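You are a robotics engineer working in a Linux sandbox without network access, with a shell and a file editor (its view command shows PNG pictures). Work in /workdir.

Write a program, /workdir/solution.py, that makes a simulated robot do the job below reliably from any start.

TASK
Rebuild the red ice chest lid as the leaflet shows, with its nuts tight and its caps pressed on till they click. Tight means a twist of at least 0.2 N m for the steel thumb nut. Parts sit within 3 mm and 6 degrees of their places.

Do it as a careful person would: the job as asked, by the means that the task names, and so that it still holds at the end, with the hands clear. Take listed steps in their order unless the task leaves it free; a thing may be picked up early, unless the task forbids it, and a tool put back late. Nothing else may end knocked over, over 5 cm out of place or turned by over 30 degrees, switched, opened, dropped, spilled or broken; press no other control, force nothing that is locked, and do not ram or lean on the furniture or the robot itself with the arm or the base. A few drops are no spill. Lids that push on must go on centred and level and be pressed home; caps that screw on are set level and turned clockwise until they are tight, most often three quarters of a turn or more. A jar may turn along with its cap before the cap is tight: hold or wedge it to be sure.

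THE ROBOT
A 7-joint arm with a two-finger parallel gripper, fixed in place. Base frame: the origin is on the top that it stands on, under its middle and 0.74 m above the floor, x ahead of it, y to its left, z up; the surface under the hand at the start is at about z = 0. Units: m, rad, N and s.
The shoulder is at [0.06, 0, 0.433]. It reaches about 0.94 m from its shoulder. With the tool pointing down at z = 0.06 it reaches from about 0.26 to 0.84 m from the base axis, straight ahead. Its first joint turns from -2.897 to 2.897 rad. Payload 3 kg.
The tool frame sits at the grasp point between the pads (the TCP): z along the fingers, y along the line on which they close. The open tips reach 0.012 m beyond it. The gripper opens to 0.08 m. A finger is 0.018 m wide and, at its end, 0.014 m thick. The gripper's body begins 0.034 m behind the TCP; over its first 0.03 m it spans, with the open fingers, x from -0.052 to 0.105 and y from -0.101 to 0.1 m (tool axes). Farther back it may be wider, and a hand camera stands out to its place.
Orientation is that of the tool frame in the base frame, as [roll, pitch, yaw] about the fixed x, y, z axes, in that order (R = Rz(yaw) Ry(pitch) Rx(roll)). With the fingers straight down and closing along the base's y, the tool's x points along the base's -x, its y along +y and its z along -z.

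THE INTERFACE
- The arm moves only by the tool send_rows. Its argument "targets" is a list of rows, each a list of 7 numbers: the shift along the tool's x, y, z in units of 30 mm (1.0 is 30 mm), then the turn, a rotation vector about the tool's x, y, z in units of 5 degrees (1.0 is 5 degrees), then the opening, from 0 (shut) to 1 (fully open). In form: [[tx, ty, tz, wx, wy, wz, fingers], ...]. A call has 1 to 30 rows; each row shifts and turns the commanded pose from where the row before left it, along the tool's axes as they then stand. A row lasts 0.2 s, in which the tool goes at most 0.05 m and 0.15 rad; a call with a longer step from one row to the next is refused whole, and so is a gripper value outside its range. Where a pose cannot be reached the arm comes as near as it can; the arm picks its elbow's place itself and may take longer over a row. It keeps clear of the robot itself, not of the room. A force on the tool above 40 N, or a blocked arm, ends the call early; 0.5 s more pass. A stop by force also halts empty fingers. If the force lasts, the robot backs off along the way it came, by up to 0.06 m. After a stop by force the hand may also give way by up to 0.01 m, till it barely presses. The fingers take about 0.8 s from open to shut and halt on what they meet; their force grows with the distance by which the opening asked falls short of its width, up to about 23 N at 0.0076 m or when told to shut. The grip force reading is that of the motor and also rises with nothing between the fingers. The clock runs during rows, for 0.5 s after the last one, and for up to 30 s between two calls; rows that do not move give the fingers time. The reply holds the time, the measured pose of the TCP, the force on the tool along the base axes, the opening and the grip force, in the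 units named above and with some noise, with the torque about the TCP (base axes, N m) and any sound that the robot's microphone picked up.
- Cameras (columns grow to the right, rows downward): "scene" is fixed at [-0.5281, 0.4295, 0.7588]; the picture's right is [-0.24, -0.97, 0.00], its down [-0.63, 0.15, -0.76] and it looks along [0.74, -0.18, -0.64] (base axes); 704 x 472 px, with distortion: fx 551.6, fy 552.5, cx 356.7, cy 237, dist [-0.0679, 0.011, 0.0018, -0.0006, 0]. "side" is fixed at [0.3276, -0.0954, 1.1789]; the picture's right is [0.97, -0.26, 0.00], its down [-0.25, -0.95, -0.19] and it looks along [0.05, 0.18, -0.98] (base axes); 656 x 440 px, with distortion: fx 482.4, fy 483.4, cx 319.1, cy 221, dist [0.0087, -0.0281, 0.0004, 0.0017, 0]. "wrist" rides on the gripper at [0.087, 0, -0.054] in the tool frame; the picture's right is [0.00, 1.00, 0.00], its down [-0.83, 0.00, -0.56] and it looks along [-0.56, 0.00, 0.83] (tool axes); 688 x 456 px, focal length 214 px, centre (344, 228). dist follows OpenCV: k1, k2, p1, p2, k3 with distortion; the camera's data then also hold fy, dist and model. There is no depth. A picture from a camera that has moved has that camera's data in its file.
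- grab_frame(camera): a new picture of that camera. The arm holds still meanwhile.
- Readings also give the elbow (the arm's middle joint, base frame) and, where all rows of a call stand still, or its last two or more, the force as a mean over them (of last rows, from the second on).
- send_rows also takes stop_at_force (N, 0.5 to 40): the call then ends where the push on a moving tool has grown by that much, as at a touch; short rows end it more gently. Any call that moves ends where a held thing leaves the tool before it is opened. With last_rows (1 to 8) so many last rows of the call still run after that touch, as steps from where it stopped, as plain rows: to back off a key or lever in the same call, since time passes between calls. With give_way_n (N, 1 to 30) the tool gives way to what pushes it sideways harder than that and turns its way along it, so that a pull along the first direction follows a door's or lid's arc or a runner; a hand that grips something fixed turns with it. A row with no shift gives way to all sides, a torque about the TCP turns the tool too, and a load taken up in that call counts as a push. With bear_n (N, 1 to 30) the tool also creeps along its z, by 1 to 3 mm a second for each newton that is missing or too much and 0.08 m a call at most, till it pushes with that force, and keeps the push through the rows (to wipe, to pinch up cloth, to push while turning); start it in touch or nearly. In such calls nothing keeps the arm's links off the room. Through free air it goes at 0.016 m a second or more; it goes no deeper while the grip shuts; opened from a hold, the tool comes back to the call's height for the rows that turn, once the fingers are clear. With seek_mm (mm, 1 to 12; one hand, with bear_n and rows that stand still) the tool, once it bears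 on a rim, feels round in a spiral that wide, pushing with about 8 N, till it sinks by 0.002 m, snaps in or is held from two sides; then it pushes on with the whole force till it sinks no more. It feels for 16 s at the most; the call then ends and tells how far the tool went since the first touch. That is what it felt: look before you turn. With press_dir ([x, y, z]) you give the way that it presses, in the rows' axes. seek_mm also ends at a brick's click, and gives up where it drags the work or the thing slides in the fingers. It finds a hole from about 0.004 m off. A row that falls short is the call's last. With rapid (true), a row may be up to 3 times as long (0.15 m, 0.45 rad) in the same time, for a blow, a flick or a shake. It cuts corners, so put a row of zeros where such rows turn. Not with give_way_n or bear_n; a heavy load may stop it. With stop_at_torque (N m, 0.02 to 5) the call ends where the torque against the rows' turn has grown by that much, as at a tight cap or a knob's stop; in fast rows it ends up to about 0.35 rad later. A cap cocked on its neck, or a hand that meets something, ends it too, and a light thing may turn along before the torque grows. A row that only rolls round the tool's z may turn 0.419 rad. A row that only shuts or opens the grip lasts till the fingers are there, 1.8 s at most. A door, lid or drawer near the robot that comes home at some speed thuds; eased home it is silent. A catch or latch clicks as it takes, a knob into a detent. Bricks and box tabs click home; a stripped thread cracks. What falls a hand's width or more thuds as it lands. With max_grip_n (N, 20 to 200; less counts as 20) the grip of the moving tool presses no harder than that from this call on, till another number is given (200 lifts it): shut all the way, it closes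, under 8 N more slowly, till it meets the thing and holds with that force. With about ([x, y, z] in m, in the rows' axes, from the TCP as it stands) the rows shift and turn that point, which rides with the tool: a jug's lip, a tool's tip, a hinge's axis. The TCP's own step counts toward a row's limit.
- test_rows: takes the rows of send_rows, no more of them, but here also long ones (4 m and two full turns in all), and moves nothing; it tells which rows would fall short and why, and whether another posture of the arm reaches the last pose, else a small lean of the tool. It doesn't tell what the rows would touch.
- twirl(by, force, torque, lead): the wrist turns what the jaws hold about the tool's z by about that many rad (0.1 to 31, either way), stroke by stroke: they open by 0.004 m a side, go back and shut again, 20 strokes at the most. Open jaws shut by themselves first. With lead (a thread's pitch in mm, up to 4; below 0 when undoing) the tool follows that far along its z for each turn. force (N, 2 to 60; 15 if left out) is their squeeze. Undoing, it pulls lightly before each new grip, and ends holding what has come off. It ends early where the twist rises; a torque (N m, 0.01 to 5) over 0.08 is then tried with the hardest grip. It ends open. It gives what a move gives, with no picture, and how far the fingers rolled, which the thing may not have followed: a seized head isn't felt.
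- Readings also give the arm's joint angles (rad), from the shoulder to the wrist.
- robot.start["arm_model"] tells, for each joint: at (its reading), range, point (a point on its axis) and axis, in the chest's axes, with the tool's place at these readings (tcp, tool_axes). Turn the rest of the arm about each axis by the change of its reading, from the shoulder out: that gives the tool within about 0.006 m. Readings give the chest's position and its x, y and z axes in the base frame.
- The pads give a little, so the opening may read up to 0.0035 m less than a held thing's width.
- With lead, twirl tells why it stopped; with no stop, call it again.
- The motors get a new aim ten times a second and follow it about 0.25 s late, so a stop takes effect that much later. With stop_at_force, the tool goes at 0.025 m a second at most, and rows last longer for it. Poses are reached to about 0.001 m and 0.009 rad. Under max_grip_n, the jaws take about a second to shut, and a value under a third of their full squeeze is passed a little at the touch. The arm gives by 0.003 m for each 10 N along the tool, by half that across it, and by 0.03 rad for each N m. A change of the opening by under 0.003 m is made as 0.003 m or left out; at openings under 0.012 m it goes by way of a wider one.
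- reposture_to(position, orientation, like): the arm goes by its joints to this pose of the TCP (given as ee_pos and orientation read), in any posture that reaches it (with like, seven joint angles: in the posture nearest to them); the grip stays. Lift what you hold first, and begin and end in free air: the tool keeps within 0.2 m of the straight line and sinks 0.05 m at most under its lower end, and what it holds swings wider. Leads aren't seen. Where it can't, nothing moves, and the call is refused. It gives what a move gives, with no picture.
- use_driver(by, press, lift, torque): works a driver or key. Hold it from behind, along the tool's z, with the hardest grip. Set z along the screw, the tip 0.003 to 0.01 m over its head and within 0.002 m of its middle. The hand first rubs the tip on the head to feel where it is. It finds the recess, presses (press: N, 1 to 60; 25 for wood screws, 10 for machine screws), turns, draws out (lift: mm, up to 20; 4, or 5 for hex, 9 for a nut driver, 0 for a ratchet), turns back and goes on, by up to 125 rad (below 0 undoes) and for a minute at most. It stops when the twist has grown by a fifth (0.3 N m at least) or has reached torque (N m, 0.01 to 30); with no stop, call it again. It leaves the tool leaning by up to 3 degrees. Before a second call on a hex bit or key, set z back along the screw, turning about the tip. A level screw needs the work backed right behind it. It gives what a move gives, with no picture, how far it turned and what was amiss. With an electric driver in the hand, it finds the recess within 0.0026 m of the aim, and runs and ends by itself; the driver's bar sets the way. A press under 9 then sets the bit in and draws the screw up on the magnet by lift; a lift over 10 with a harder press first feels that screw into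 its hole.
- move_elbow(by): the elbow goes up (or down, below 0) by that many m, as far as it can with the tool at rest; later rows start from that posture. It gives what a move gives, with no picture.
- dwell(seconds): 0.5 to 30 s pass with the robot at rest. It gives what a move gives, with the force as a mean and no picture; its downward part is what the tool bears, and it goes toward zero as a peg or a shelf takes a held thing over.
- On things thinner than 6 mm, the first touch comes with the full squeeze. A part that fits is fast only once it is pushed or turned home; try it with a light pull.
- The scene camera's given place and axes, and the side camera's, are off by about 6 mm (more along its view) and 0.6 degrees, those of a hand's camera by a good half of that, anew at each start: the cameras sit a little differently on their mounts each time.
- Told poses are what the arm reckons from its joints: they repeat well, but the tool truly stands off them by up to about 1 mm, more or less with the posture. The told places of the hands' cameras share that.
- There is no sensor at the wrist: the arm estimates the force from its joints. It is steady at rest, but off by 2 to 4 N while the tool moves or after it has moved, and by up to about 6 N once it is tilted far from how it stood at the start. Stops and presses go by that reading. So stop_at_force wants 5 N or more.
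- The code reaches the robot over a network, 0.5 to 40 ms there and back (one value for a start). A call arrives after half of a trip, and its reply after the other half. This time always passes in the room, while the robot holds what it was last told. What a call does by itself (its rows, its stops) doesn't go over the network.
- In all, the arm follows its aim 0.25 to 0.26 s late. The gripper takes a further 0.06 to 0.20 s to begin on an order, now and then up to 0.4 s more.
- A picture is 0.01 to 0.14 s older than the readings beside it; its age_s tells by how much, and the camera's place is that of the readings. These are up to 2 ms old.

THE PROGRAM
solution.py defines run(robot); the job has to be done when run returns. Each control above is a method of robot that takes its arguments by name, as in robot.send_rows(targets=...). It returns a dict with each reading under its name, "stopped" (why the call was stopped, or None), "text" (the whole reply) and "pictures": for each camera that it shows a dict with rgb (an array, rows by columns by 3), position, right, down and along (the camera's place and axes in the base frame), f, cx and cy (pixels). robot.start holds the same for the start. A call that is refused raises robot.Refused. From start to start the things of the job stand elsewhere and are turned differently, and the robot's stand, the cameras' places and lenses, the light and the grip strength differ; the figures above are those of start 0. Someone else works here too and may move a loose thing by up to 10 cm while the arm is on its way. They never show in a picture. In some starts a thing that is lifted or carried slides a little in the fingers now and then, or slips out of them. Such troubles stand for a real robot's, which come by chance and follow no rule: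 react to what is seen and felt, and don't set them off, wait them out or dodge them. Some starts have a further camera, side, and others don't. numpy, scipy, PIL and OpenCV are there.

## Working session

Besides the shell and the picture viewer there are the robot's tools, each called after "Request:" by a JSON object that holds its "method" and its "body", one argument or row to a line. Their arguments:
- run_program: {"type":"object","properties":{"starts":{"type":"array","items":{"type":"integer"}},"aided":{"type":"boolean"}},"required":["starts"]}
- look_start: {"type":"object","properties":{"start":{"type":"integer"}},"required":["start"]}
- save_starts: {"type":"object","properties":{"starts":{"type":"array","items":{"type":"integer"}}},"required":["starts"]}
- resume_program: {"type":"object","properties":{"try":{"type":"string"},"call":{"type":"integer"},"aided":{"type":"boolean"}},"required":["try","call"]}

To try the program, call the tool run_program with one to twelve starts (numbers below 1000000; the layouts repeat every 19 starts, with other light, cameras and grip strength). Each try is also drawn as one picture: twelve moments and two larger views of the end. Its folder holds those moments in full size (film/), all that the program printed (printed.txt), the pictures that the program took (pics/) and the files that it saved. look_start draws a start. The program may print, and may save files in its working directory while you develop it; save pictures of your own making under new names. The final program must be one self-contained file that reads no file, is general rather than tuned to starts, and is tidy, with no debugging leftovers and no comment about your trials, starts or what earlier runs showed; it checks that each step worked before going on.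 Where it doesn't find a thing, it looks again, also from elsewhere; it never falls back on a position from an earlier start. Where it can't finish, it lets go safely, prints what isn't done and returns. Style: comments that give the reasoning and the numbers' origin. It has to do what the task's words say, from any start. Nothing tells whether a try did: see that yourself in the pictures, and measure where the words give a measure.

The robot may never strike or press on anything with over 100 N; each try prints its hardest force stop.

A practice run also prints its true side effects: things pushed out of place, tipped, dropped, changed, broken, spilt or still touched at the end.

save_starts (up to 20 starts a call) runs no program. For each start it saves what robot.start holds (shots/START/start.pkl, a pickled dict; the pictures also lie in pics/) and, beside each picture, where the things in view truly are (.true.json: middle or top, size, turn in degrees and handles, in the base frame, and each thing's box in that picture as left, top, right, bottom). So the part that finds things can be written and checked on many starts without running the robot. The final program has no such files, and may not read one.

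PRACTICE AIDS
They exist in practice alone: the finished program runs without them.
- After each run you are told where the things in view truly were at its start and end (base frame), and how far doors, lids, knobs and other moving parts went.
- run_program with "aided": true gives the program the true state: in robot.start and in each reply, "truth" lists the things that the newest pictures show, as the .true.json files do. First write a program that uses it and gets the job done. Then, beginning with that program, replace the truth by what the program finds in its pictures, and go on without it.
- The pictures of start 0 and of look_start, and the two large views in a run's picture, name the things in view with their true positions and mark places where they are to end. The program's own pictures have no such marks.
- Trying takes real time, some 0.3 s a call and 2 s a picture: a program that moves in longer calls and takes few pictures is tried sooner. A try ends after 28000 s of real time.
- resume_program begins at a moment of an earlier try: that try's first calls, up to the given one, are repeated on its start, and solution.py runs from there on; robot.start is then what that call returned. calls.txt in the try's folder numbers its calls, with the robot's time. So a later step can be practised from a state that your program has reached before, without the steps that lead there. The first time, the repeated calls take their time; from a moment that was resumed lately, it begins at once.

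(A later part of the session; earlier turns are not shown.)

```bash
cd /workdir && cat dev/src/45_finding.py dev/src/50_bench.py
```

```text
@dataclass(eq=False)
class Part:
    kind: str
    pose: np.ndarray
    merit: float = 0.0   # how well it matched its pattern, 0 to 1

    def box(self, pad=0.0):
        return SHAPES[self.kind].box(self.pose, pad)


class Plan:
    """A stretch of table seen from above, merged from several views.

    Each view is thrown onto the levels of a part's top and bottom. What is not wood on both, in
    most views, is a footprint; gloss and knots in the wood move from view to view and drop out.
    """

    CELL = 2 * MM

    def __init__(self, views, frame, low, high, deck_colour, screens):
        """`screens` are boxes that may stand between the cameras and the table."""
        self.views, self.frame, self.low, self.deck_colour = views, frame, np.array(low), deck_colour
        x, y = np.meshgrid(*[np.arange(a, b, self.CELL) for a, b in zip(low, high)])
        self.ground = carry(frame, np.stack([x, y, 0 * x], -1))
        self.free = np.ones(x.shape, np.uint8)
        self.masks, self.weights = [view.table_mask(screens) for view in views], []
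        for view in views:   # near and steep views count most
            distance = np.linalg.norm(self.ground - view.eye, axis=-1)
            self.weights.append((view.eye[2] / distance ** 2) ** 2 * (distance < 0.55))

    def exclude(self, box):
        paint(self.free, (carry(inverse(self.frame), box.corners())[:, :2] - self.low) / self.CELL, 0)

    def merge(self, images, levels):
        """The weighted mean over the views of the least value on the levels; 0.25 where unseen."""
        total, weight = 0.25e-3, 1e-3
        for view, image, mask, share in zip(self.views, images, self.masks, self.weights):
            pixels = [view.project(self.ground + (0, 0, z)) for z in levels]
            share = share * np.min([sample(mask, place) for place in pixels], 0)
            total = total + share * np.min([sample(image, place) for place in pixels], 0)
            weight = weight + share
        return (total / weight).astype(np.float32)

    def footprints(self, kind):
        red, green, blue = self.deck_colour
        if "foam" in kind:   # log(blue / red) lies 0.6 above the deck's on foam, and below it on wood
            likeness = [(view.blueness - np.log(blue / red) - 0.1) / 0.2 for view in self.views]
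        else:                # log(red / green) lies 0.3 (gloss) to 0.6 above the deck's on wood
            likeness = [(np.log(red / green) + 0.28 - view.redness) / 0.16 for view in self.views]
        return self.merge([np.clip(image, 0, 1).astype(np.float32) for image in likeness], LEVELS[kind])

    def pattern(self, kind, yaw):
        """A footprint (sum 1) with a 6 mm ring round it (sum -1)."""
        shape = SHAPES[kind]
        half = int(np.linalg.norm(shape.corners[:, :2], axis=1).max() / self.CELL) + 6
        fine = np.zeros((4 * (2 * half + 1),) * 2, np.uint8)
        for solid in shape.solids:
            paint(fine, 4 * (carry(turn(z=yaw), solid.corners)[:, :2] / self.CELL + half) + 1.5, 1)
        ring = cv2.dilate(fine, cv2.getStructuringElement(cv2.MORPH_ELLIPSE, (25, 25))) - fine
        inside, ring = (cv2.resize(image.astype(np.float32), None, fx=0.25, fy=0.25, interpolation=cv2.INTER_AREA)
                        for image in (fine, ring))
        return inside / inside.sum() - ring / ring.sum()

    def match(self, kind, yaws):
        """For each cell the best score of the kind's pattern, and its turn."""
        image = self.footprints(kind) * self.free
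        scores = np.array([cv2.filter2D(image, -1, self.pattern(kind, yaw), borderType=cv2.BORDER_REPLICATE)
                           for yaw in yaws])
        return scores.max(0), yaws[scores.argmax(0)]

    def best(self, kind, scores, yaws):
        cell = np.unravel_index((scores * self.free).argmax(), scores.shape)
        x, y = self.low + np.array(cell[::-1]) * self.CELL
        return Part(kind, self.frame @ level(x, y, yaws[cell]), scores[cell] * self.free[cell])

    def parts(self):
        """All that looks like a part. Large ones go first, as a small pattern also fits their corners."""
        found = []
        for rivals in (("liner",), ("long foam", "short foam"), ("hinge", "latch"), ("nut", "cap")):
            step = (3 if rivals == ("liner",) else 7.5) * DEG
            matches = {kind: self.match(kind, np.arange(0, PERIOD[kind] + 0.01, step)) for kind in rivals}
            while True:
                part = max((self.best(kind, *matches[kind]) for kind in rivals), key=lambda part: part.merit)
                if part.merit < 0.42:   # real parts score 0.55 to 0.9
                    break
                found.append(part)
                self.exclude(part.box(3 * MM))
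        return found


# ---------------------------------------------------------------------------
# What stands where, and the looks that find it out.
# ---------------------------------------------------------------------------

LEAFLET_LEAN = turn(x=60 * DEG)
LEAFLET_SIZE = (0.21, 0.306)   # half its width, and its length up the slope


class Bench:
    """The state of the workplace. Its frame is the nest's, with y pointing away from the robot."""

    CELL = 5 * MM
    LINE = np.arange(-0.9, 0.9, CELL)   # the cells' places along either axis

    def __init__(self):
        self.frame = None
        self.nest = None       # the shell's pose between its cleats
        self.shell = None
        self.leaflet = None    # the middle of its lower edge
        self.wood = None       # the cells that have been seen as bare table
        self.bounds = None     # how far the table has been seen to reach: right, near, far
        self.loose = []        # parts on the table
        self.mounted = []      # parts on the shell, with poses in the shell's frame

    def settle(self, shell, views, paleness):
        """Begin the bench anew from the shell's pose."""
        self.nest = self.shell = self.frame = shell
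        if carry(inverse(shell), [(*AXIS, 0)])[0, 1] > 0:
            self.frame = shell @ turn(z=np.pi)
        self.wood = None
        self.see_table(views, paleness)

    def wood_in(self, view, paleness):
        """The cells that a view shows as wood, which is much redder than the pale things."""
        x, y = np.meshgrid(self.LINE, self.LINE)
        pixels = view.project(carry(self.frame, np.stack([x, y, 0 * x], -1)))
        wood = sample(view.redness * view.clear, pixels) > paleness + 0.28
        return binary_erosion(wood, iterations=1 + int(view.doubt / self.CELL))

    def see_table(self, views, paleness):
        """Extend the table's known bounds by the rows and columns that hold 10 cm of wood."""
        self.wood = np.any([self.wood_in(view, paleness) for view in views]
                           + [self.wood] * (self.wood is not None), 0)
        self.bounds = []
        for axis, side in ((0, 1), (1, -1), (1, 1)):
            lacking = (self.wood.sum(axis) * self.CELL < 0.1) & (side * self.LINE > 0.3)
            self.bounds.append(side * np.abs(self.LINE[lacking]).min(initial=0.9))

    def is_bare(self, point, radius):
        """Whether the table has been seen all round a point."""
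        column, row = (carry(inverse(self.frame), [point])[0, :2] - self.LINE[0]) / self.CELL
        side = 2 * int(radius / self.CELL) + 1
        return cv2.getRectSubPix(self.wood.astype(np.float32), (side, side), (column, row)).mean() > 0.6

    def furniture(self):
        """What the arm keeps off besides the job: walls, leaflets and the neighbouring job.

        Walls stand where the table ends, behind and to the right. Until the leaflet
        has been seen it may be 8 cm along and 3 cm across from its place behind the nest. The
        neighbouring job fills the table from 0.4 m left of the nest's middle on.
        """
        right, _, far = self.bounds
        behind, (half, length) = self.frame @ shift(y=0.236), LEAFLET_SIZE
        stand, along, across = (behind, 0.08, 0.03) if self.leaflet is None else (self.leaflet, 0, 0)
        return [Box((-half - along, 0, -0.2), (half + along, length, across), stand @ LEAFLET_LEAN, 8 * MM),
                Box((-0.8, 0, -0.2), (-0.29, length, 0.015), behind @ LEAFLET_LEAN),
                Box((-1.2, -0.15, 0), (-0.4, 0.3, 0.045), self.frame),
                Box((-1.2, -0.15, 0), (-0.46, 0.3, 0.2), self.frame),
                Box((-2, far, 0), (2, 2, 2), self.frame, 5 * MM),
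                Box((right, -2, 0), (2, 2, 2), self.frame, 5 * MM)]

    def cleats(self):
        """The four strips of the nest, 12 mm high."""
        ends = [((-45, 99, 0), (45, 114, 12)), ((149, -38, 0), (164, 38, 12))]
        return [Box(np.array(low) * MM, np.array(high) * MM, self.nest @ turn(z=yaw))
                for (low, high), yaw in product(ends, (0, np.pi))]

    def shell_boxes(self):
        boxes = [Box(SHELL_SIZE * (-1, -1, 0), SHELL_SIZE, self.shell)]
        boxes += [Box((*xy, DECK), (*xy, STUD_TOP - 3 * MM), self.shell, 3 * MM) for xy in (*STUDS, *POSTS)]
        return boxes + self.mounted_boxes()

    def mounted_boxes(self):
        return [Box(solid.corners.min(0), solid.corners.max(0), self.shell @ part.pose)
                for part in self.mounted for solid in SHAPES[part.kind].solids]

    def obstacles(self, but=None):
        if self.shell is None:
            return []
        loose = [part.box(2 * MM) for part in self.loose if part is not but]
        return self.furniture() + self.cleats() + self.shell_boxes() + loose

    def shell_edges(self, view, pose):
        """The deck's rim and the rims of its empty pockets, as far as they show."""
        rows = np.concatenate([RIM] + POCKET_RIMS)
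        cover = [Box(-box.half, box.half, box.frame, 2 * MM) for box in self.mounted_boxes()]
        return rows[view.shows(carry(pose, rows[:, 0]), STAND + cover)]

    def find_leaflet(self, views, deck_colour):
        """Place the leaflet by its footprint, then more closely by the edges of its white sheet."""
        plan = Plan(views, self.frame, (-0.34, 0.16), (0.32, 0.46), deck_colour, STAND)
        found = plan.best("leaflet", *plan.match("leaflet", np.arange(-6, 7) * DEG))
        half, length = LEAFLET_SIZE
        rows = along_outline(oblong(-half, half, 0, length), 0, 0.012)[0] @ LEAFLET_LEAN[:3, :3].T
        rows = rows[rows[:, 0, 2] < 0.12]
        near = [view for view in views if apart(view.pose, found.pose) < 0.5]
        fit = EdgeFit(near, lambda view, pose: rows[view.shows(carry(pose, rows[:, 0]), STAND)],
                      found.pose, (0.04, 0.005, 0, 0, 0, 1.5 * DEG), bright=True)
        if fit.count > 30 and apart(fit.pose, self.frame @ shift(y=0.236)) < 0.1:
            self.leaflet = fit.pose
        found.pose, found.merit = fit.pose, fit.support
        return found

    def parts_in(self, views, deck_colour, low=None, high=None):
        """The parts that the views show on the table, or on a stretch of it."""
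        right, near, far = self.bounds
        low = np.maximum((-0.39, near), (-1, -1) if low is None else low)
        high = np.minimum((right, far), (1, 1) if high is None else high)
        screens = STAND + self.furniture() + self.shell_boxes()[:1] + self.mounted_boxes()
        plan = Plan(views, self.frame, low, high, deck_colour, screens)
        for box in self.cleats() + self.shell_boxes()[:1] + self.mounted_boxes():
            plan.exclude(box)
        return plan.parts()


class Eyes:
    """Aims the hand camera and keeps the bench up to date."""

    def __init__(self, arm, bench):
        self.arm, self.bench = arm, bench
        self.lens = Camera(arm.robot.start["pictures"]["wrist"])   # in the tool frame
        self.lens.pose = inverse(arm.pose) @ self.lens.pose
        self.mount = np.eye(4)
        self.deck_colour = np.array([125.0, 110.0, 90.0])   # beige; measured once the shell is found

    @property
    def paleness(self):
        return np.log(self.deck_colour[0] / self.deck_colour[1])

    def snap(self, held=()):
        picture = self.arm.robot.grab_frame(camera="wrist")["pictures"]["wrist"]
        return View(picture, self.mount, past_hand(self.lens, self.arm.opening, held), doubt=0.0)

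    def aims(self, target, distances, tilts=(0, 20, -20, 40), rows=(130, 210)):
        """Tool poses that show the target in the picture's middle column, from all sides."""
        poses = []
        for distance, tilt, row, yaw in product(distances, tilts, rows, np.arange(0, 360, 30)):
            ray = self.lens.pose[:3, :3] @ unit(np.array([0, (row - self.lens.centre[1]) / self.lens.focal[1], 1]))
            poses.append(shift(*target) @ turn(z=yaw * DEG) @ DOWN @ turn(y=tilt * DEG)
                         @ shift(*-(self.lens.eye + distance * ray)))
        return np.array(poses)

    def sharpness(self, poses, points):
        """For each tool pose and each point on a level face, the pixels to a millimetre; 0 if unseen."""
        clear = cv2.erode(past_hand(self.lens, self.arm.opening), np.ones((25, 25), np.uint8), borderValue=0)
        local = carry(np.linalg.inv(poses), points)
        seen = sample(clear, self.lens.project(local)) > 0
        eyes = carry(poses, [self.lens.eye])[:, 0]
        for box in STAND + (self.bench.furniture() if self.bench.shell is not None else []):
            seen &= ~box.hides(eyes[:, None], points)
        distance = np.linalg.norm(points - eyes[:, None], axis=-1)
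        steep = np.maximum(eyes[:, None, 2] - points[:, 2], 0) / distance
        return seen * self.lens.focal[0] * MM / distance * np.sqrt(steep)

    def look(self, poses, worth):
        """Take a picture from the worthiest of the poses that the arm can take with 12 mm to spare."""
        boxes = [Box(-box.half, box.half, box.frame, box.pad + 0.012) for box in self.bench.obstacles()]
        usable = (worth > 0) & (self.arm.hand_gap(poses, self.arm.opening, boxes, self.arm.load) > 6 * MM)
        order = [i for i in np.argsort(-worth) if usable[i]]
        for first in range(0, min(len(order), 320), 16):
            batch = order[first:first + 16]
            postures, costs = self.arm.postures(poses[batch][:, None], self.arm.opening, boxes, self.arm.load)
            gain = worth[batch] / worth[order[0]] - 0.15 * costs
            for k in [k for k in np.argsort(-gain) if np.isfinite(costs[k])][:3]:
                try:
                    self.arm.travel(poses[batch[k]], postures[k])
                except Trouble:
                    continue
                return self.snap()
        return None

    # -- the shell --

    def find_shell(self):
        """Guess from the first pictures; where that misleads, add some from high above and guess again."""
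        pictures = self.arm.robot.start["pictures"]
        views = [View(picture, clear=past_hand(self.lens, WIDE) if camera == "wrist" else None)
                 for camera, picture in pictures.items()]
        inward = np.append(AXIS + unit(self.arm.pose[:2, 3] - AXIS) * 0.33, 0.38)
        for again in range(3):
            for guess in shell_guesses(views)[:1 + again]:
                if self.study_shell(guess, views):
                    return
            for yaw in np.arange(again * 45, 360, 90) * DEG:
                poses = np.array([shift(*inward) @ turn(z=yaw + more) @ DOWN for more in (0, 0.3, -0.3)])
                views += filter(None, [self.look(poses, np.ones(3))])
        raise Trouble("the lid shell was not found")

    def study_shell(self, guess, views):
        """Look at the shell from five sides, which also calibrates the camera's mount."""
        bench, matches, close, yaws = self.bench, [], [], []
        bench.settle(guess, views, self.paleness)
        rims = np.concatenate([RIM[::4]] + [rim[::4] for rim in POCKET_RIMS])[:, 0]
        for distance in (0.26, 0.17, 0.15, 0.17, 0.15):
            poses = self.aims((*bench.shell[:2, 3], DECK), (distance, distance + 0.04))
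            worth = np.minimum(self.sharpness(poses, carry(bench.shell, rims)), 1.2).mean(1)
            for yaw in yaws:
                worth *= np.clip(np.abs(wrap(np.array([heading(pose) for pose in poses]) - yaw)), 0.1, 1.3)
            view = self.look(poses, worth)
            if view is None:
                continue
            yaws.append(heading(self.arm.pose))
            # Before the first calibration the camera's distance is uncertain too: try three.
            starts = [(0, (8 * MM, 8 * MM, 4 * MM, 0.005, 0.005, 2 * DEG))] if matches else [
                (z, (0.025, 0.025, 4 * MM, 0.005, 0.005, 5 * DEG)) for z in (-7 * MM, 0, 7 * MM)]
            fit = max((EdgeFit([view], bench.shell_edges, shift(z=z) @ bench.shell, spread, bright=True)
                       for z, spread in starts), key=lambda fit: fit.support)
            note("study", round(fit.support, 2), fit.count)
            if fit.support < 0.7 or fit.count < 60:
                views.append(view)
                if not matches:
                    return False
                continue
            matches += fit.matches
            close.append(view)
            self.mount, bench.shell = calibrate(matches, self.mount, bench.shell)
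            for view in close:
                view.pose = view.told @ self.mount
            bench.settle(bench.shell, views + close, self.paleness)
        if len(close) < 3:
            return False
        bench.nest = bench.shell = self.hinge_side_out(close)
        self.views = close
        ribs = carry(bench.shell, lattice((-0.059, 0, 0.059), np.linspace(-0.06, 0.06, 7), (DECK,)))
        self.deck_colour = np.median([colour for view in close for colour in
                                      sample(view.rgb, view.project(ribs)[None])[0][view.shows(ribs, STAND)]], axis=0)
        return True

    def hinge_side_out(self, views):
        """Turn the shell's frame half round if its studs and pins stand where plain deck should be."""
        patch = lattice(np.arange(-5, 6) * MM, np.arange(-5, 6) * MM, (DECK,))
        marks = [(x + pin, y, 0) for (x, y), pin in product(STUDS, (-18 * MM, 0, 18 * MM))]
        roughness = []
        for pose in (self.bench.shell, self.bench.shell @ turn(z=np.pi)):
            patches = [(view, carry(pose, patch + mark)) for view, mark in product(views, marks)]
            greens = [sample(view.rgb, view.project(points)[None])[0, :, 1] for view, points in patches
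                      if view.shows(points, STAND).all()]
            roughness.append(np.median([green.std() / green.mean() for green in greens] or [0]))
        return self.bench.shell @ turn(z=np.pi * (roughness[1] > roughness[0]))

    # -- the table --

    def table_points(self, cell):
        """Points of the table, between the neighbouring job and the walls, that the arm might reach."""
        right, near, far = self.bench.bounds
        points = carry(self.bench.frame, lattice(np.arange(-0.36, right - 0.02, cell),
                                                 np.arange(near + 0.02, far - 0.02, cell), (0.01,)))
        taken = np.any([box.distance(points) < 0 for box in STAND + self.bench.furniture() + self.bench.shell_boxes()], 0)
        return points[~taken & (np.linalg.norm(points[:, :2] - AXIS, axis=1) < 0.95)]

    def survey(self, enough=0.5):
        """Pictures that show all of the table with `enough` pixels to a millimetre."""
        points = self.table_points(0.04)
        poses = np.concatenate([self.aims(target, (0.3,), (0, -20, 30), (170,))[k % 2::2]
                                for k, target in enumerate(self.table_points(0.12))])
        poses = poses[self.arm.hand_gap(poses, self.arm.opening, self.bench.obstacles()) > 0.02]
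        covers = self.sharpness(poses, points) > enough
        wanted, views = np.ones(len(points), bool), list(self.views)
        while len(views) < 20:
            worth = (covers & wanted).sum(1).astype(float)
            view = self.look(poses, worth * (worth >= 2))
            if view is None:
                break
            wanted &= self.sharpness(self.arm.pose[None], points)[0] < 0.95 * enough
            views.append(view)
            self.bench.see_table([view], self.paleness)
        return views
```

```bash
cd /workdir && cat dev/src/60_hands.py dev/src/70_job.py dev/tail_log.py dev/tail_run.py
```

```text
# ---------------------------------------------------------------------------
# Picking parts up and setting them down.
# ---------------------------------------------------------------------------

@dataclass(eq=False)
class Grip:
    pose: np.ndarray    # the tool in the part's frame
    axis: np.ndarray    # the normal of the gripped faces, in the part's frame
    width: float
    span: float         # the width that the open fingers have to straddle
    price: float        # 0 for the best; under 1 for those from which a part can be mounted


def grip_at(x, y, tips, yaw, width, price, tilt=0, roll=0):
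    """A grip whose lowest fingertip corner is `tips` above the part's underside (mm and degrees)."""
    attitude = turn(z=yaw * DEG) @ DOWN @ turn(y=tilt * DEG) @ turn(x=roll * DEG)
    span = (width + 30 * abs(np.sin(roll * DEG))) * MM
    lowest = carry(attitude, lattice((-FINGER, FINGER), (-span / 2 - 0.02, span / 2 + 0.02), (TIP,)))[:, 2].min()
    price += (1 + abs(tilt) / 40 + abs(roll) / 12) * bool(tilt or roll)
    return Grip(shift(x * MM, y * MM, tips * MM - lowest) @ attitude, turn(z=yaw * DEG)[:3, 1], width * MM, span, price)


def grips_for(kind):
    """Upright grips first. Leaning ones reach beside the stand, the leaflet or at full stretch."""
    tilts, across, along = (0, 15, -15, 30, 43), (90, -90), (0, 180)
    if "foam" in kind:
        # 12 mm of the block between the pads; it will stand 10 mm proud of the deck.
        reach = 20 if kind == "long foam" else 10
        grips = [grip_at(0, y, 12 if tilt else 18, yaw, 41, abs(y) / 60, tilt)
                 for y, yaw, tilt in product((0, -reach, reach), across, tilts)]
        grips += [grip_at(0, y, 2, yaw, 41, abs(y) / 60, tilt, roll)
                  for y, yaw, tilt, roll in product((0, -reach, reach), across, (0, 25), (-15, 15, -25, 25))]
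        if kind == "short foam":
            grips += [grip_at(0, 0, 12 if tilt else 18, yaw, 64, 0.3, tilt) for yaw, tilt in product(along, tilts)]
        return grips
    if kind in ("hinge", "latch"):
        # By the ends of the row of holes, so that a push on the stud cannot tip the plate.
        length, side = (50, 1) if kind == "hinge" else (52, -1)
        grips = [grip_at(0, side * y, 1.5, yaw, length, y / 12, tilt) for y, yaw, tilt in product((1, 9), across, tilts)]
        crosswise = ((0, 3.5, 33), (-18, 9, 44), (18, 9, 44)) if kind == "hinge" else ((0, -11, 48),)
        return grips + [grip_at(x, y, 1.5, yaw, width, 1.5, tilt)
                        for (x, y, width), yaw, tilt in product(crosswise, along, tilts)]
    if kind == "liner":
        return [grip_at(x, 0, 16.5, yaw, 17.4, abs(x) / 30, tilt) for x, yaw, tilt in product((0, -15, 15), along, tilts)]
    # On its stud a nut's top is 11 mm above the latch's hook, round which the fingers have to turn.
    tips, width = (9, 24) if kind == "nut" else (5, 17.5)
    return [grip_at(0, 0, 3 if tilt else tips, yaw, width, 0, tilt) for yaw, tilt in product(range(0, 360, 15), tilts)]


def in_hand(part_pose, tool, grip):
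    """The part's pose in the tool frame once the pads have centred it and lie flat on it."""
    pose = inverse(tool) @ part_pose
    middle, axis = carry(pose, [grip.pose[:3, 3]])[0], pose[:3, :3] @ grip.axis
    swing = np.cross(axis, (0, np.sign(axis[1]), 0))
    swing = unit(swing) * np.arcsin(np.linalg.norm(swing))
    return shift(middle[0], 0, middle[2]) @ turn(*swing) @ shift(*-middle) @ pose


def part_edges(kind, screens=()):
    """For EdgeFit: the edges of a part that show in a view."""
    def edges(view, pose):
        rows = SHAPES[kind].edges(carry(inverse(pose), [view.eye])[0])
        return rows[view.shows(carry(pose, rows[:, 0]), screens)]
    return edges


class Hands:
    """Takes and leaves parts, and knows what is held."""

    HOVER = 0.075   # this far back from a grip, the part is in the middle of the hand's picture
    TOUCH = 6       # N; the force reading wanders by up to 4 N while the arm moves

    def __init__(self, arm, bench, eyes):
        self.arm, self.bench, self.eyes = arm, bench, eyes
        self.held = None     # a Part whose pose is in the tool frame
        self.grip = None
        self.seen_as = None  # its pose as the camera made it out right after the grip

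    def hold(self, part):
        self.held, self.arm.load = part, NOTHING
        if part is not None:
            box = part.box()
            axes = [np.linspace(-half, half, 2 + int(half / 0.008)) for half in box.half - 3 * MM]
            centres = carry(box.frame, lattice(*axes))
            self.arm.load = np.c_[centres, np.full(len(centres), 4 * MM)]

    # -- picking --

    def plan_pick(self, part, grips):
        """The cheapest way to one of the grips as (cost, grip, opening, hover pose, posture), or None."""
        boxes, best = self.bench.obstacles(but=part), None
        for level_of_price in sorted({int(grip.price) for grip in grips}):
            for room, penalty in ((14 * MM, 0), (6 * MM, 0.5)):
                for span in {grip.span for grip in grips if int(grip.price) == level_of_price}:
                    some = [grip for grip in grips if int(grip.price) == level_of_price and grip.span == span]
                    opening = min(WIDE, span + room)
                    ways = [[part.pose @ grip.pose @ shift(z=-back) for back in (self.HOVER, 0.03, 0)] for grip in some]
                    postures, costs = self.arm.postures(ways, opening, boxes)
                    gaps = self.arm.hand_gap(np.array(ways)[:, -1], opening, boxes, table=False)
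                    costs += penalty + np.array([grip.price for grip in some]) + 100 * np.maximum(0, 0.008 - gaps)
                    k = costs.argmin()
                    if np.isfinite(costs[k]) and (best is None or costs[k] < best[0]):
                        best = (costs[k], some[k], opening, ways[k][0], postures[k])
                if best:
                    return best
        return None

    def inspect(self, part, view):
        """Measure a part in a close view. Gives whether it is there, and of the kind supposed."""
        fits = {}
        for kind in ("nut", "cap") if part.kind in ("nut", "cap") else (part.kind,):
            spread = (6 * MM, 6 * MM, 0, 0, 0, 0 if not PERIOD[kind] else 3 * DEG if kind == "liner" else 10 * DEG)
            fits[kind] = EdgeFit([view], part_edges(kind, STAND), part.pose, spread)
        kind = max(fits, key=lambda name: fits[name].support)
        fit, expected = fits[kind], part.kind
        note("inspect", part.kind, {k: (round(f.support, 2), f.count) for k, f in fits.items()}, (fit.pose[:2, 3] - part.pose[:2, 3]) / MM)
        if fit.support < 0.45 or fit.count < 15:
            raise Trouble(f"the {part.kind} is not where it was seen")
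        part.kind, part.pose, part.merit = kind, fit.pose, 1.0
        return kind == expected

    def pick(self, part, plan):
        """Look once more from above the part, take it and lift it. Gives whether it is held."""
        arm, (_, grip, opening, hover, posture) = self.arm, plan
        arm.set_fingers(opening)
        arm.travel(hover, posture)
        before = part.pose
        if not self.inspect(part, self.eyes.snap()):
            return False
        goal = part.pose @ grip.pose
        if arm.hand_gap(goal[None], opening, self.bench.obstacles(but=part))[0] < -1.5 * MM:
            return False   # it lies otherwise than was planned for: plan again
        above = goal @ shift(z=-0.025)
        stopped = arm.move(above) or arm.move(goal, stop_at_force=self.TOUCH)
        if stopped and np.linalg.norm(arm.pose[:3, 3] - goal[:3, 3]) > 2 * MM:
            arm.move(arm.aim @ shift(z=-0.05))
            raise Trouble(f"the fingers met something on the way down to the {part.kind}")
        self.squeeze(part.kind, grip)
        if abs(arm.opening + 2 * MM - grip.width) > (6 if "foam" in part.kind else 4) * MM:
            width = arm.opening
            arm.set_fingers(opening)
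            arm.move(arm.aim @ shift(z=-0.05))
            raise Trouble(f"the fingers closed to {width / MM:.0f} mm on the {part.kind}")
        self.bench.loose.remove(part)
        self.grip = grip
        self.hold(Part(part.kind, in_hand(part.pose, arm.pose, grip)))
        self.seen_as = self.fit_held(self.eyes.snap())
        self.carefully(arm.move(shift(z=4 * MM) @ arm.aim, shift(z=4 * MM) @ arm.aim @ shift(z=-0.05)))
        return True

    def squeeze(self, kind, grip):
        """Hard parts get the full grip; foam is only pinched, so that it keeps its shape."""
        self.arm.set_fingers(grip.width - 5 * MM if "foam" in kind else 0)

    def fit_held(self, view):
        """The held part in a view. It can only have slid along the pads or turned between them."""
        tool = self.arm.pose
        spread = (4 * MM, 0.5 * MM, 4 * MM, 0, 8 * DEG, 0)
        fit = EdgeFit([view], part_edges(self.held.kind), tool @ self.held.pose, spread, pivot=tool)
        fit.pose = inverse(tool) @ fit.pose
        note("held", round(fit.support, 2), fit.count, fit.change * fit.spread / MM, fit.doubt / MM)
        return fit

    def carefully(self, stopped):
        if stopped:
            raise Trouble(f"a move with the {self.held.kind} was stopped: {stopped}")

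    # -- setting down --

    def plan_place(self, places, held_pose, opening, height):
        """The cheapest of several poses for the held part as (cost, pose, hover pose, posture), or None."""
        ways = [[shift(z=up) @ place @ inverse(held_pose) for up in (height, 0)] for place in places]
        postures, costs = self.arm.postures(ways, opening, self.bench.obstacles())
        k = costs.argmin()
        return (costs[k], places[k], ways[k][0], postures[k]) if np.isfinite(costs[k]) else None

    def let_go(self, room=6 * MM, rise=0.05):
        """Open a little and draw back along the fingers."""
        self.arm.set_fingers(self.grip.width + room)
        self.hold(None)
        self.arm.move(self.arm.aim @ shift(z=-rise))

    def put_aside(self):
        """Set the held part down on the nearest free spot where an upright hand has room for it."""
        arm, bench, kind = self.arm, self.bench, self.held.kind
        shape = SHAPES[kind]
        radius = np.linalg.norm(shape.corners[:, :2], axis=1).max()
        spots = self.eyes.table_points(0.03) * (1, 1, 0)
        room = np.min([box.distance(spots + (0, 0, 0.01)) for box in bench.obstacles()], 0)
        cramped = np.min([box.distance(spots + (0, 0, 0.08)) for box in bench.furniture() + STAND], 0)
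        reach = np.linalg.norm(spots[:, :2] - AXIS, axis=1)
        price = (np.linalg.norm(spots[:, :2] - arm.pose[:2, 3], axis=1) + 10 * np.maximum(0, radius + 0.03 - room)
                 + 10 * np.maximum(0, 0.125 - cramped) + 10 * np.maximum(0, np.abs(reach - 0.48) - 0.18))
        upright = [grip for grip in grips_for(kind) if grip.price < 1]
        for k in [k for k in np.argsort(price) if room[k] > radius + 0.008 and bench.is_bare(spots[k], radius)][:12]:
            places = [level(*spots[k, :2], yaw) for yaw in np.arange(0, 360, 30) * DEG]
            plan = self.plan_place(places, self.held.pose, self.grip.width + 8 * MM, 0.05)
            if plan and self.plan_pick(Part(kind, plan[1]), upright):
                _, place, hover, posture = plan
                arm.travel(hover, posture)
                arm.move(shift(z=-1 * MM) @ place @ inverse(self.held.pose), stop_at_force=self.TOUCH)
                bench.loose.append(Part(kind, place, 1.0))
                return self.let_go(8 * MM)
        raise Trouble(f"no free spot for the {kind}")


# ---------------------------------------------------------------------------
# The leaflet's steps.
# ---------------------------------------------------------------------------

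PLATE_TOP = DECK + 8 * MM    # of a hinge leaf or the latch catch on the deck
FLANGE_TOP = DECK + 4 * MM   # of the liner's ends
FOAM_SHORT = 4.5 * MM        # foam is let go this far above its pocket's floor, the fingertips above the deck

# The leaflet's order, with each part's seat in the shell's frame.
STEPS = ([Part("long foam" if length > 0.08 else "short foam", shift(x, 0, POCKET_FLOOR + FOAM_SHORT)) for x, length in POCKETS]
         + [Part(kind, shift(*stud, DECK)) for kind, stud in zip(("hinge", "hinge", "latch"), STUDS)]
         + [Part("nut", shift(*stud, PLATE_TOP)) for stud in STUDS]
         + [Part("liner", shift(z=DECK))]
         + [Part("cap", shift(*post, FLANGE_TOP)) for post in POSTS])


def turns_of(kind):
    """The turns about its own axis with which a part fits its seat."""
    return [turn(z=yaw) for yaw in np.arange(0, 2 * np.pi - 0.01, PERIOD[kind] or 15 * DEG)]


class Job:
    def __init__(self, robot):
        self.bench = Bench()
        self.arm = Arm(robot, self.bench.obstacles)
        self.eyes = Eyes(self.arm, self.bench)
        self.hands = Hands(self.arm, self.bench, self.eyes)

    def look_round(self):
        self.eyes.find_shell()
        views = self.eyes.survey()
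        self.bench.find_leaflet(views, self.eyes.deck_colour)
        self.bench.loose = self.bench.parts_in(views, self.eyes.deck_colour)

    def plan_mount(self, seat, held_pose, grip):
        places = [self.bench.shell @ seat.pose @ way for way in turns_of(seat.kind)]
        return self.hands.plan_place(places, held_pose, grip.width + 4 * MM, 0.05)

    def fetch(self, seat):
        """Get a part for the seat into the hand, in a grip from which it can be mounted."""
        hands, grips = self.hands, grips_for(seat.kind)
        upright = [grip for grip in grips if grip.price < 1]
        if PERIOD[seat.kind]:
            upright = [grip for grip in upright if self.plan_mount(seat, inverse(grip.pose), grip)]
        for _ in range(6):
            parts = sorted([part for part in self.bench.loose if part.kind == seat.kind], key=lambda part: -part.merit)
            parts = parts[:NEEDED[seat.kind] - sum(part.kind == seat.kind for part in self.bench.mounted)]
            for choice in (upright, grips):
                plans = [(plan, part) for part in parts if (plan := hands.plan_pick(part, choice))]
                if plans:
                    break
            if not plans:
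                raise Trouble(f"no {seat.kind} can be reached")
            plan, part = min(plans, key=lambda item: item[0][0])
            if hands.pick(part, plan):
                if plan[1] in upright:
                    return
                hands.put_aside()
        raise Trouble(f"the {seat.kind} could not be taken")

    def line_up(self, seat):
        """Bring the held part over its seat and measure both anew. Gives the tool's pose when seated."""
        arm, bench, hands = self.arm, self.bench, self.hands
        plan = self.plan_mount(seat, hands.held.pose, hands.grip)
        if plan is None:
            raise Trouble(f"the {seat.kind}'s seat is out of reach")
        _, place, hover, posture = plan
        place = inverse(bench.shell) @ place
        arm.travel(hover, posture)
        view = self.eyes.snap()
        hands.fit_held(view)
        for solid in SHAPES[seat.kind].solids:
            paint(view.clear, view.project(carry(arm.pose @ hands.held.pose, solid.corners)), 0)
        fit = EdgeFit([view], bench.shell_edges, bench.shell, (1.5 * MM, 1.5 * MM, 1 * MM, 0, 0, 0.5 * DEG), bright=True)
        note("shell", round(fit.support, 2), fit.count, fit.change * fit.spread / MM, fit.doubt / MM)
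        return shift(z=-fit.pose[2, 3]) @ fit.pose @ place @ inverse(hands.held.pose)

    def lower(self, goal, first_touch):
        """Go down from just above the height of the first touch; gives how far above `goal` it ends."""
        arm = self.arm
        above = shift(z=first_touch + 2.5 * MM) @ goal
        arm.move(above, step=0.015)
        note("above", (inverse(above) @ arm.pose)[:3, 3] / MM, Rotation.from_matrix((inverse(above) @ arm.pose)[:3, :3]).as_rotvec() / DEG)
        arm.move(shift(z=-1.5 * MM) @ goal, step=0.003, stop_at_force=Hands.TOUCH)
        note("down", (inverse(goal) @ arm.pose)[:3, 3] / MM, Rotation.from_matrix((inverse(goal) @ arm.pose)[:3, :3]).as_rotvec() / DEG)
        return arm.pose[2, 3] - goal[2, 3]

    def feel_home(self, goal, force):
        self.arm.call("send_rows", targets=[[0] * 6 + [self.arm.fingers / WIDE]] * 5, bear_n=force, seek_mm=3)
        self.arm.aim = self.arm.pose
        return self.arm.pose[2, 3] - goal[2, 3]

    def mount(self, seat):
        arm, hands = self.arm, self.hands
        self.fetch(seat)
        goal = self.line_up(seat)
        if "foam" in seat.kind:
            self.lower(goal, 16 * MM)
            hands.let_go(4 * MM, 0.02)
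            arm.set_fingers(0.012)
            arm.move(shift(z=3 * MM) @ goal, step=0.004, stop_at_force=Hands.TOUCH)
            arm.move(shift(z=0.06) @ goal)
        elif seat.kind in ("hinge", "latch", "liner"):
            if self.lower(goal, 17 * MM) > 1.5 * MM:
                self.feel_home(goal, 10)
            hands.let_go()
        elif seat.kind == "nut":
            self.lower(goal, 9 * MM)
            for _ in range(3):
                arm.call("twirl", by=12.0, force=15, torque=0.3, lead=1.5)
            arm.aim, arm.fingers = arm.pose, arm.opening
            hands.let_go()
        else:
            self.lower(goal, 10 * MM)
            arm.move(shift(z=-4 * MM) @ goal, step=0.002, stop_at_force=25)
            hands.let_go()
        self.bench.mounted.append(seat)
        self.eyes.snap()


class Logged:
    """Development only."""
    def __init__(self, robot):
        self.r = robot; self.start = robot.start; self.Refused = robot.Refused; self.n = 0
        self.f = open("log.txt", "w"); self.pics = []; self.last = robot.start; self.truth = robot.start.get("truth")
        global say, LOG, note
        np.set_printoptions(suppress=True, precision=2, linewidth=200)
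        note = lambda *w: self.note('#', *w)
        LOG = self
        def say(*w):
            print(*w); self.note("## ", *w)
    def note(self, *w):
        print(*w, file=self.f, flush=True)
    def __getattr__(self, name):
        def call(**k):
            self.n += 1
            short = {a: (np.round(np.sum(b, 0)[:6] * [30, 30, 30, 5, 5, 5], 1).tolist() + [round(b[-1][6] * 80, 1), len(b)] if a == "targets" else np.round(b, 3).tolist() if isinstance(b, (list, float)) else b) for a, b in k.items()}
            try:
                r = getattr(self.r, name)(**k)
            except self.Refused as e:
                self.note(self.n, name, short, "REFUSED", e); raise
            if name == "grab_frame":
                self.truth = r.get("truth"); self.note(self.n, name)
                self.pics.append(dict(n=self.n, truth=self.truth, reading={a: self.last[a] for a in ("ee_pos", "orientation", "opening")}))
            elif "ee_pos" in r:
                self.last = r
                extra = " | ".join(l for l in r["text"].split("\n") if l and not any(l.startswith(a) for a in r if a != "stopped"))
                self.note(self.n, name, short, "->", r["ee_pos"], "F", r.get("mean force", r["force"]), "T", r["ft_torque"], "op", r["opening"], r["gripper_force"], "q", np.round(r["joint angles"], 2).tolist() if name == "reposture_to" else "", extra)
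            return r
        return call


def run(robot):
    import pickle, time, traceback
    robot = Logged(robot); job = Job(robot)
    def dump(name):
        pickle.dump(dict(pics=robot.pics, mount=job.eyes.mount, shell=job.bench.shell, deck=job.eyes.deck_colour, lens=job.eyes.lens.pose), open(name, "wb"))
    try:
        job.look_round()
        for seat in STEPS:
            note("=====", seat.kind, time.process_time())
            job.mount(seat)
            for t in robot.truth or []:
                c = carry(inverse(job.bench.shell @ seat.pose), [t["centre"]])[0]
                if np.linalg.norm(c) < 0.03 and seat.kind.split()[0] in t["name"]: note("TRUTH", t["name"], c / MM, t["yaw"], t["tilt"], t["foot_top_z"])
    except Trouble as e:
        say("trouble", e)
    finally:
        dump("state.pkl")
```

```bash
cd /workdir && ls runs/012_start17 runs/012_start17/film && wc runs/012_start17/log.txt && grep -n -i -E "twirl|click|stopp|STOP" runs/012_start17/log.txt | cut -c1-420 | head -60
```

```text
runs/012_start17:
calls.txt
film
film.png
log.txt
pics
printed.txt
solution.py
state.pkl

runs/012_start17/film:
00_0s.png
01_26s.png
02_60s.png
03_82s.png
04_105s.png
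05_132s.png
06_166s.png
07_207s.png
08_376s.png
09_548s.png
10_721s.png
11_848s.png
  466  9616 58918 runs/012_start17/log.txt
38:31 send_rows {'targets': [0.0, -0.0, 25.0, 0.0, 0.0, 0.0, 55.0, 2], 'stop_at_force': 6} -> [0.4396, -0.4904, 0.0301] F [0.0, 0.7, 0.2] T [-0.09, -0.02, -0.09] op 0.0549 0.0 q  
51:40 send_rows {'targets': [0.0, -0.0, 20.0, 0.0, 0.0, 0.0, 36.0, 7], 'stop_at_force': 6} -> [0.2614, -0.222, 0.04] F [2.0, 0.5, 0.8] T [-0.04, 0.0, -0.11] op 0.0351 2.3 q  
56:44 send_rows {'targets': [-0.0, 0.0, 15.5, 0.0, 0.0, 0.0, 12.0, 4], 'stop_at_force': 6} -> [0.2607, -0.2217, 0.0463] F [-1.7, 2.5, 15.4] T [0.03, 0.13, -0.01] op 0.0123 0.0 q  
66:51 send_rows {'targets': [0.0, -0.0, 25.0, 0.0, 0.0, 0.0, 55.0, 2], 'stop_at_force': 6} -> [0.111, -0.5689, 0.03] F [0.1, 0.2, 1.8] T [-0.01, -0.1, -0.07] op 0.0549 0.1 q  
78:59 send_rows {'targets': [0.1, -0.0, 20.0, 0.0, 0.0, 0.0, 36.0, 7], 'stop_at_force': 6} -> [0.2607, -0.2804, 0.0456] F [0.3, -0.8, 0.6] T [-0.02, 0.07, -0.11] op 0.0345 2.5 q  
83:63 send_rows {'targets': [-0.2, -0.1, 21.7, -0.0, -0.1, 0.1, 12.0, 6], 'stop_at_force': 6} -> [0.2607, -0.2803, 0.05] F [0.5, -1.2, 0.7] T [0.21, 0.01, 0.01] op 0.0114 0.1 q  
93:70 send_rows {'targets': [0.0, -0.0, 25.0, 0.0, 0.0, 0.0, 78.0, 1], 'stop_at_force': 6} -> [0.4217, -0.1784, 0.0294] F [0.6, 0.5, -0.3] T [-0.06, -0.06, 0.11] op 0.0777 0.1 q  
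104:77 send_rows {'targets': [-0.0, -0.0, 20.0, 0.0, 0.0, 0.0, 59.0, 7], 'stop_at_force': 6} -> [0.2612, -0.3401, 0.0397] F [0.0, -0.3, 1.6] T [0.05, -0.05, -0.31] op 0.0597 2.4 q  
109:81 send_rows {'targets': [0.0, 0.0, 15.5, 0.0, 0.0, 0.0, 12.0, 4], 'stop_at_force': 6} -> [0.2609, -0.3393, 0.0461] F [-0.1, -0.4, 3.3] T [0.21, -0.17, 0.01] op 0.0123 0.0 q  
119:88 send_rows {'targets': [-0.0, -0.0, 25.0, 0.0, 0.0, 0.0, 62.8, 1], 'stop_at_force': 6} -> [0.4413, -0.3698, 0.0245] F [0.4, 0.7, 0.5] T [-0.1, -0.1, 0.05] op 0.063 0.1 q  
125:93 send_rows {'targets': [0.1, -0.0, 51.0, 0.0, 0.0, 0.0, 36.0, 3], 'stop_at_force': 6} -> [0.4165, -0.5499, 0.0256] F [0.9, -0.3, 0.3] T [0.04, 0.09, 0.12] op 0.0366 2.0 q  
133:100 send_rows {'targets': [0.0, -0.0, 25.0, 0.0, 0.0, 0.0, 55.0, 2], 'stop_at_force': 6} -> [0.4161, -0.5516, 0.03] F [0.7, -0.2, 0.5] T [0.12, 0.08, -0.07] op 0.0546 0.0 q  
145:108 send_rows {'targets': [0.0, 0.0, 20.0, 0.0, 0.0, 0.0, 36.0, 7], 'stop_at_force': 6} -> [0.2616, -0.3978, 0.0394] F [0.5, -0.1, 1.1] T [-0.1, -0.07, -0.02] op 0.0366 2.4 q  
150:112 send_rows {'targets': [-0.0, -0.0, 15.5, 0.0, 0.0, 0.0, 12.0, 4], 'stop_at_force': 6} -> [0.2607, -0.398, 0.0463] F [0.1, 1.6, 2.8] T [-0.07, 0.03, 0.06] op 0.0117 0.1 q  
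160:119 send_rows {'targets': [0.0, -0.0, 25.0, 0.0, 0.0, 0.0, 64.0, 2], 'stop_at_force': 6} -> [0.0626, -0.3605, 0.0136] F [-0.1, 0.2, 0.5] T [0.03, 0.03, -0.01] op 0.0636 0.0 q  
171:126 send_rows {'targets': [-0.0, 0.0, 21.0, 0.0, 0.0, 0.0, 0.0, 7], 'stop_at_force': 6} -> [0.3393, -0.2253, 0.0394] F [0.3, 0.3, 0.2] T [-0.09, -0.02, 0.01] op 0.0492 24.0 q  
184:135 send_rows {'targets': [0.0, -0.0, 25.0, 0.0, 0.0, 0.0, 64.0, 2], 'stop_at_force': 6} -> [0.2015, -0.719, 0.0132] F [0.0, -0.5, 1.1] T [0.13, -0.12, 0.05] op 0.0642 0.0 q  
195:142 send_rows {'targets': [-0.1, -0.0, 21.0, 0.0, 0.0, 0.0, 0.0, 8], 'stop_at_force': 6} -> [0.3386, -0.3946, 0.0392] F [0.0, 0.4, 0.6] T [-0.12, 0.11, -0.01] op 0.0492 24.2 q  
207:150 send_rows {'targets': [0.0, -0.0, 25.0, 0.0, 0.0, 0.0, 66.0, 1], 'stop_at_force': 6} -> [0.2967, -0.5385, 0.0132] F [1.2, 0.7, 1.5] T [-0.03, 0.03, -0.13] op 0.0663 0.1 q  
219:158 send_rows {'targets': [0.1, 0.0, 21.0, 0.0, 0.0, 0.0, 0.0, 8], 'stop_at_force': 6} -> [0.1834, -0.3101, 0.0394] F [0.6, -0.2, -0.6] T [0.01, -0.09, -0.04] op 0.0516 23.9 q  
231:166 send_rows {'targets': [0.0, -0.0, 25.0, 0.0, 0.0, 0.0, 38.0, 2], 'stop_at_force': 6} -> [-0.0108, -0.4015, 0.0204] F [-0.1, 0.7, 0.5] T [0.01, -0.19, -0.07] op 0.0384 0.0 q  
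242:173 send_rows {'targets': [-0.0, 0.0, 13.0, 0.0, 0.0, 0.0, 0.0, 5], 'stop_at_force': 6} -> [0.3386, -0.2248, 0.0603] F [1.2, 0.2, 0.3] T [-0.15, 0.09, -0.14] op 0.0237 24.5 q  
244:174 twirl {'by': 12.0, 'force': 15, 'torque': 0.3, 'lead': 1.5} -> [0.3359, -0.2246, 0.0575] F [0.72, -0.3, -0.03] T [0.05, 0.0, -0.02] op 0.0378 0.0 q  
245:175 twirl {'by': 12.0, 'force': 15, 'torque': 0.3, 'lead': 1.5} -> [0.3359, -0.2246, 0.0563] F [0.3, -0.28, 0.51] T [0.03, -0.09, -0.07] op 0.0378 0.1 q  
246:176 twirl {'by': 12.0, 'force': 15, 'torque': 0.3, 'lead': 1.5} -> [0.3355, -0.2238, 0.0546] F [1.55, 0.47, -0.11] T [0.0, 0.26, 0.12] op 0.0378 0.1 q  
258:185 send_rows {'targets': [0.0, 0.0, 25.0, 0.0, 0.0, 0.0, 38.0, 2], 'stop_at_force': 6} -> [0.5265, -0.6646, 0.0173] F [0.2, 1.0, 0.7] T [-0.06, -0.04, -0.21] op 0.0378 0.1 q  
264:190 send_rows {'targets': [13.2, -0.0, 49.3, 0.0, 0.0, 0.0, 0.0, 3], 'stop_at_force': 6} -> [0.3869, -0.5498, 0.0172] F [0.6, 2.0, 1.9] T [-0.22, 0.01, -0.15] op 0.0243 24.1 q  
272:197 send_rows {'targets': [0.0, -0.0, 25.0, 0.0, 0.0, 0.0, 38.0, 2], 'stop_at_force': 6} -> [0.3868, -0.5483, 0.0212] F [0.4, 0.4, 1.3] T [0.02, -0.02, 0.13] op 0.0381 0.0 q  
283:204 send_rows {'targets': [-0.0, -0.0, 13.0, 0.0, 0.0, 0.0, 0.0, 5], 'stop_at_force': 6} -> [0.3375, -0.3944, 0.0608] F [0.3, 0.3, 1.5] T [-0.06, -0.02, 0.03] op 0.0237 23.9 q  
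285:205 twirl {'by': 12.0, 'force': 15, 'torque': 0.3, 'lead': 1.5} -> [0.3358, -0.3945, 0.0598] F [-0.1, 0.21, 0.45] T [-0.12, -0.23, 0.01] op 0.0378 0.1 q  
286:206 twirl {'by': 12.0, 'force': 15, 'torque': 0.3, 'lead': 1.5} -> [0.3359, -0.395, 0.0579] F [0.24, -0.07, 0.76] T [0.1, -0.03, 0.0] op 0.0378 0.1 q  
287:207 twirl {'by': 12.0, 'force': 15, 'torque': 0.3, 'lead': 1.5} -> [0.3362, -0.3947, 0.055] F [0.83, 0.45, 0.67] T [-0.05, 0.05, -0.08] op 0.0378 0.1 q  
299:216 send_rows {'targets': [0.0, 0.0, 25.0, 0.0, 0.0, 0.0, 38.0, 2], 'stop_at_force': 6} -> [0.541, -0.5438, 0.0167] F [1.4, -0.4, 0.6] T [0.23, 0.09, 0.11] op 0.0378 0.1 q  
305:221 send_rows {'targets': [-13.2, -0.0, 49.3, 0.0, 0.0, 0.0, 0.0, 3], 'stop_at_force': 6} -> [0.3865, -0.549, 0.0166] F [1.4, -0.2, 1.4] T [0.12, 0.08, 0.05] op 0.0243 23.7 q  
313:228 send_rows {'targets': [0.0, -0.0, 25.0, 0.0, 0.0, 0.0, 38.0, 1], 'stop_at_force': 6} -> [0.3867, -0.5494, 0.0213] F [0.3, 0.0, 0.8] T [0.05, -0.07, -0.07] op 0.0384 0.1 q  
324:235 send_rows {'targets': [-0.0, -0.0, 13.0, 0.0, 0.0, 0.0, 0.0, 5], 'stop_at_force': 6} -> [0.183, -0.3091, 0.0607] F [0.6, -0.4, -0.3] T [0.04, -0.17, -0.02] op 0.024 24.1 q  
326:236 twirl {'by': 12.0, 'force': 15, 'torque': 0.3, 'lead': 1.5} -> [0.1822, -0.3086, 0.0591] F [0.07, -0.66, 0.81] T [0.12, 0.06, -0.15] op 0.0378 0.0 q  
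327:237 twirl {'by': 12.0, 'force': 15, 'torque': 0.3, 'lead': 1.5} -> [0.1825, -0.309, 0.0575] F [0.75, 0.27, -0.58] T [-0.18, 0.0, -0.15] op 0.0378 0.2 q  
328:238 twirl {'by': 12.0, 'force': 15, 'torque': 0.3, 'lead': 1.5} -> [0.1818, -0.3087, 0.0557] F [1.12, 1.03, -0.06] T [-0.02, 0.08, -0.2] op 0.0378 0.0 q  
340:247 send_rows {'targets': [-0.0, 0.0, 25.0, 0.0, 0.0, 0.0, 31.4, 2], 'stop_at_force': 6} -> [0.2948, -0.0249, 0.0289] F [0.4, 1.2, 0.1] T [-0.11, -0.03, -0.04] op 0.0297 0.0 q  
353:256 send_rows {'targets': [0.1, -0.0, 21.0, 0.0, 0.0, 0.0, 0.0, 8], 'stop_at_force': 6} -> [0.2599, -0.3089, 0.0673] F [0.5, 0.2, -1.2] T [-0.09, -0.02, -0.09] op 0.0177 24.0 q  
367:266 send_rows {'targets': [0.0, -0.0, 25.0, 0.0, 0.0, 0.0, 31.5, 2], 'stop_at_force': 6} -> [0.4187, -0.6387, 0.0166] F [0.1, 0.2, 0.9] T [0.02, -0.2, -0.13] op 0.0318 0.0 q  
380:275 send_rows {'targets': [0.0, 0.0, 14.0, 0.0, 0.0, 0.0, 0.0, 5], 'stop_at_force': 6} -> [0.2277, -0.182, 0.0469] F [-0.6, -1.5, -2.9] T [0.02, -0.12, 0.05] op 0.0171 24.0 q  
382:276 send_rows {'targets': [-1.0, -0.3, 4.1, 0.1, 0.1, -0.0, 0.0, 3], 'stop_at_force': 25} -> [0.2282, -0.1818, 0.0469] F [-3.8, -5.9, 9.9] T [-0.04, 0.06, 0.04] op 0.0171 23.2 q  
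395:286 send_rows {'targets': [0.0, -0.0, 25.0, 0.0, 0.0, 0.0, 31.5, 2], 'stop_at_force': 6} -> [0.4649, -0.63, 0.0172] F [0.6, 0.4, 1.1] T [-0.16, -0.18, 0.05] op 0.0321 0.0 q  
409:296 send_rows {'targets': [0.0, 0.0, 14.0, 0.0, 0.0, 0.0, 0.0, 5], 'stop_at_force': 6} -> [0.2924, -0.1795, 0.0483] F [-1.1, -0.1, 1.9] T [-0.03, -0.05, -0.05] op 0.0171 24.5 q  
411:297 send_rows {'targets': [0.5, 0.1, 5.3, 0.1, 0.1, -0.2, 0.0, 3], 'stop_at_force': 25} -> [0.2922, -0.1797, 0.0468] F [-3.3, -1.6, 13.7] T [-0.1, -0.06, -0.08] op 0.0171 24.3 q  
424:307 send_rows {'targets': [0.0, -0.0, 25.0, 0.0, 0.0, 0.0, 31.5, 2], 'stop_at_force': 6} -> [0.3965, -0.6844, 0.0163] F [0.8, 1.0, 0.3] T [-0.07, -0.05, -0.06] op 0.0321 0.0 q  
436:315 send_rows {'targets': [-0.0, -0.0, 14.0, 0.0, 0.0, 0.0, 0.0, 5], 'stop_at_force': 6} -> [0.2299, -0.4374, 0.0536] F [-0.6, 2.2, 0.1] T [0.01, -0.21, -0.1] op 0.0171 24.2 q  
438:316 send_rows {'targets': [-0.8, 0.1, 10.9, -0.2, -0.1, -0.1, 0.0, 6], 'stop_at_force': 25} -> [0.2301, -0.4384, 0.0467] F [-2.4, 5.9, 11.3] T [0.1, -0.15, -0.01] op 0.0171 24.1 q  
449:324 send_rows {'targets': [0.0, -0.0, 25.0, 0.0, 0.0, 0.0, 31.5, 2], 'stop_at_force': 6} -> [0.087, -0.3018, 0.0172] F [-0.4, 1.2, 0.3] T [0.03, -0.05, -0.06] op 0.0321 0.1 q  
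460:331 send_rows {'targets': [-0.0, 0.0, 14.0, 0.0, 0.0, 0.0, 0.0, 5], 'stop_at_force': 6} -> [0.294, -0.4386, 0.0486] F [0.6, 0.9, 1.6] T [-0.13, 0.05, -0.22] op 0.0171 23.4 q  
462:332 send_rows {'targets': [-0.8, 0.1, 5.4, 0.0, -0.2, 0.1, 0.0, 3], 'stop_at_force': 25} -> [0.2938, -0.4386, 0.047] F [-2.5, 7.7, 12.6] T [-0.07, -0.04, -0.1] op 0.0171 23.7 q  
```

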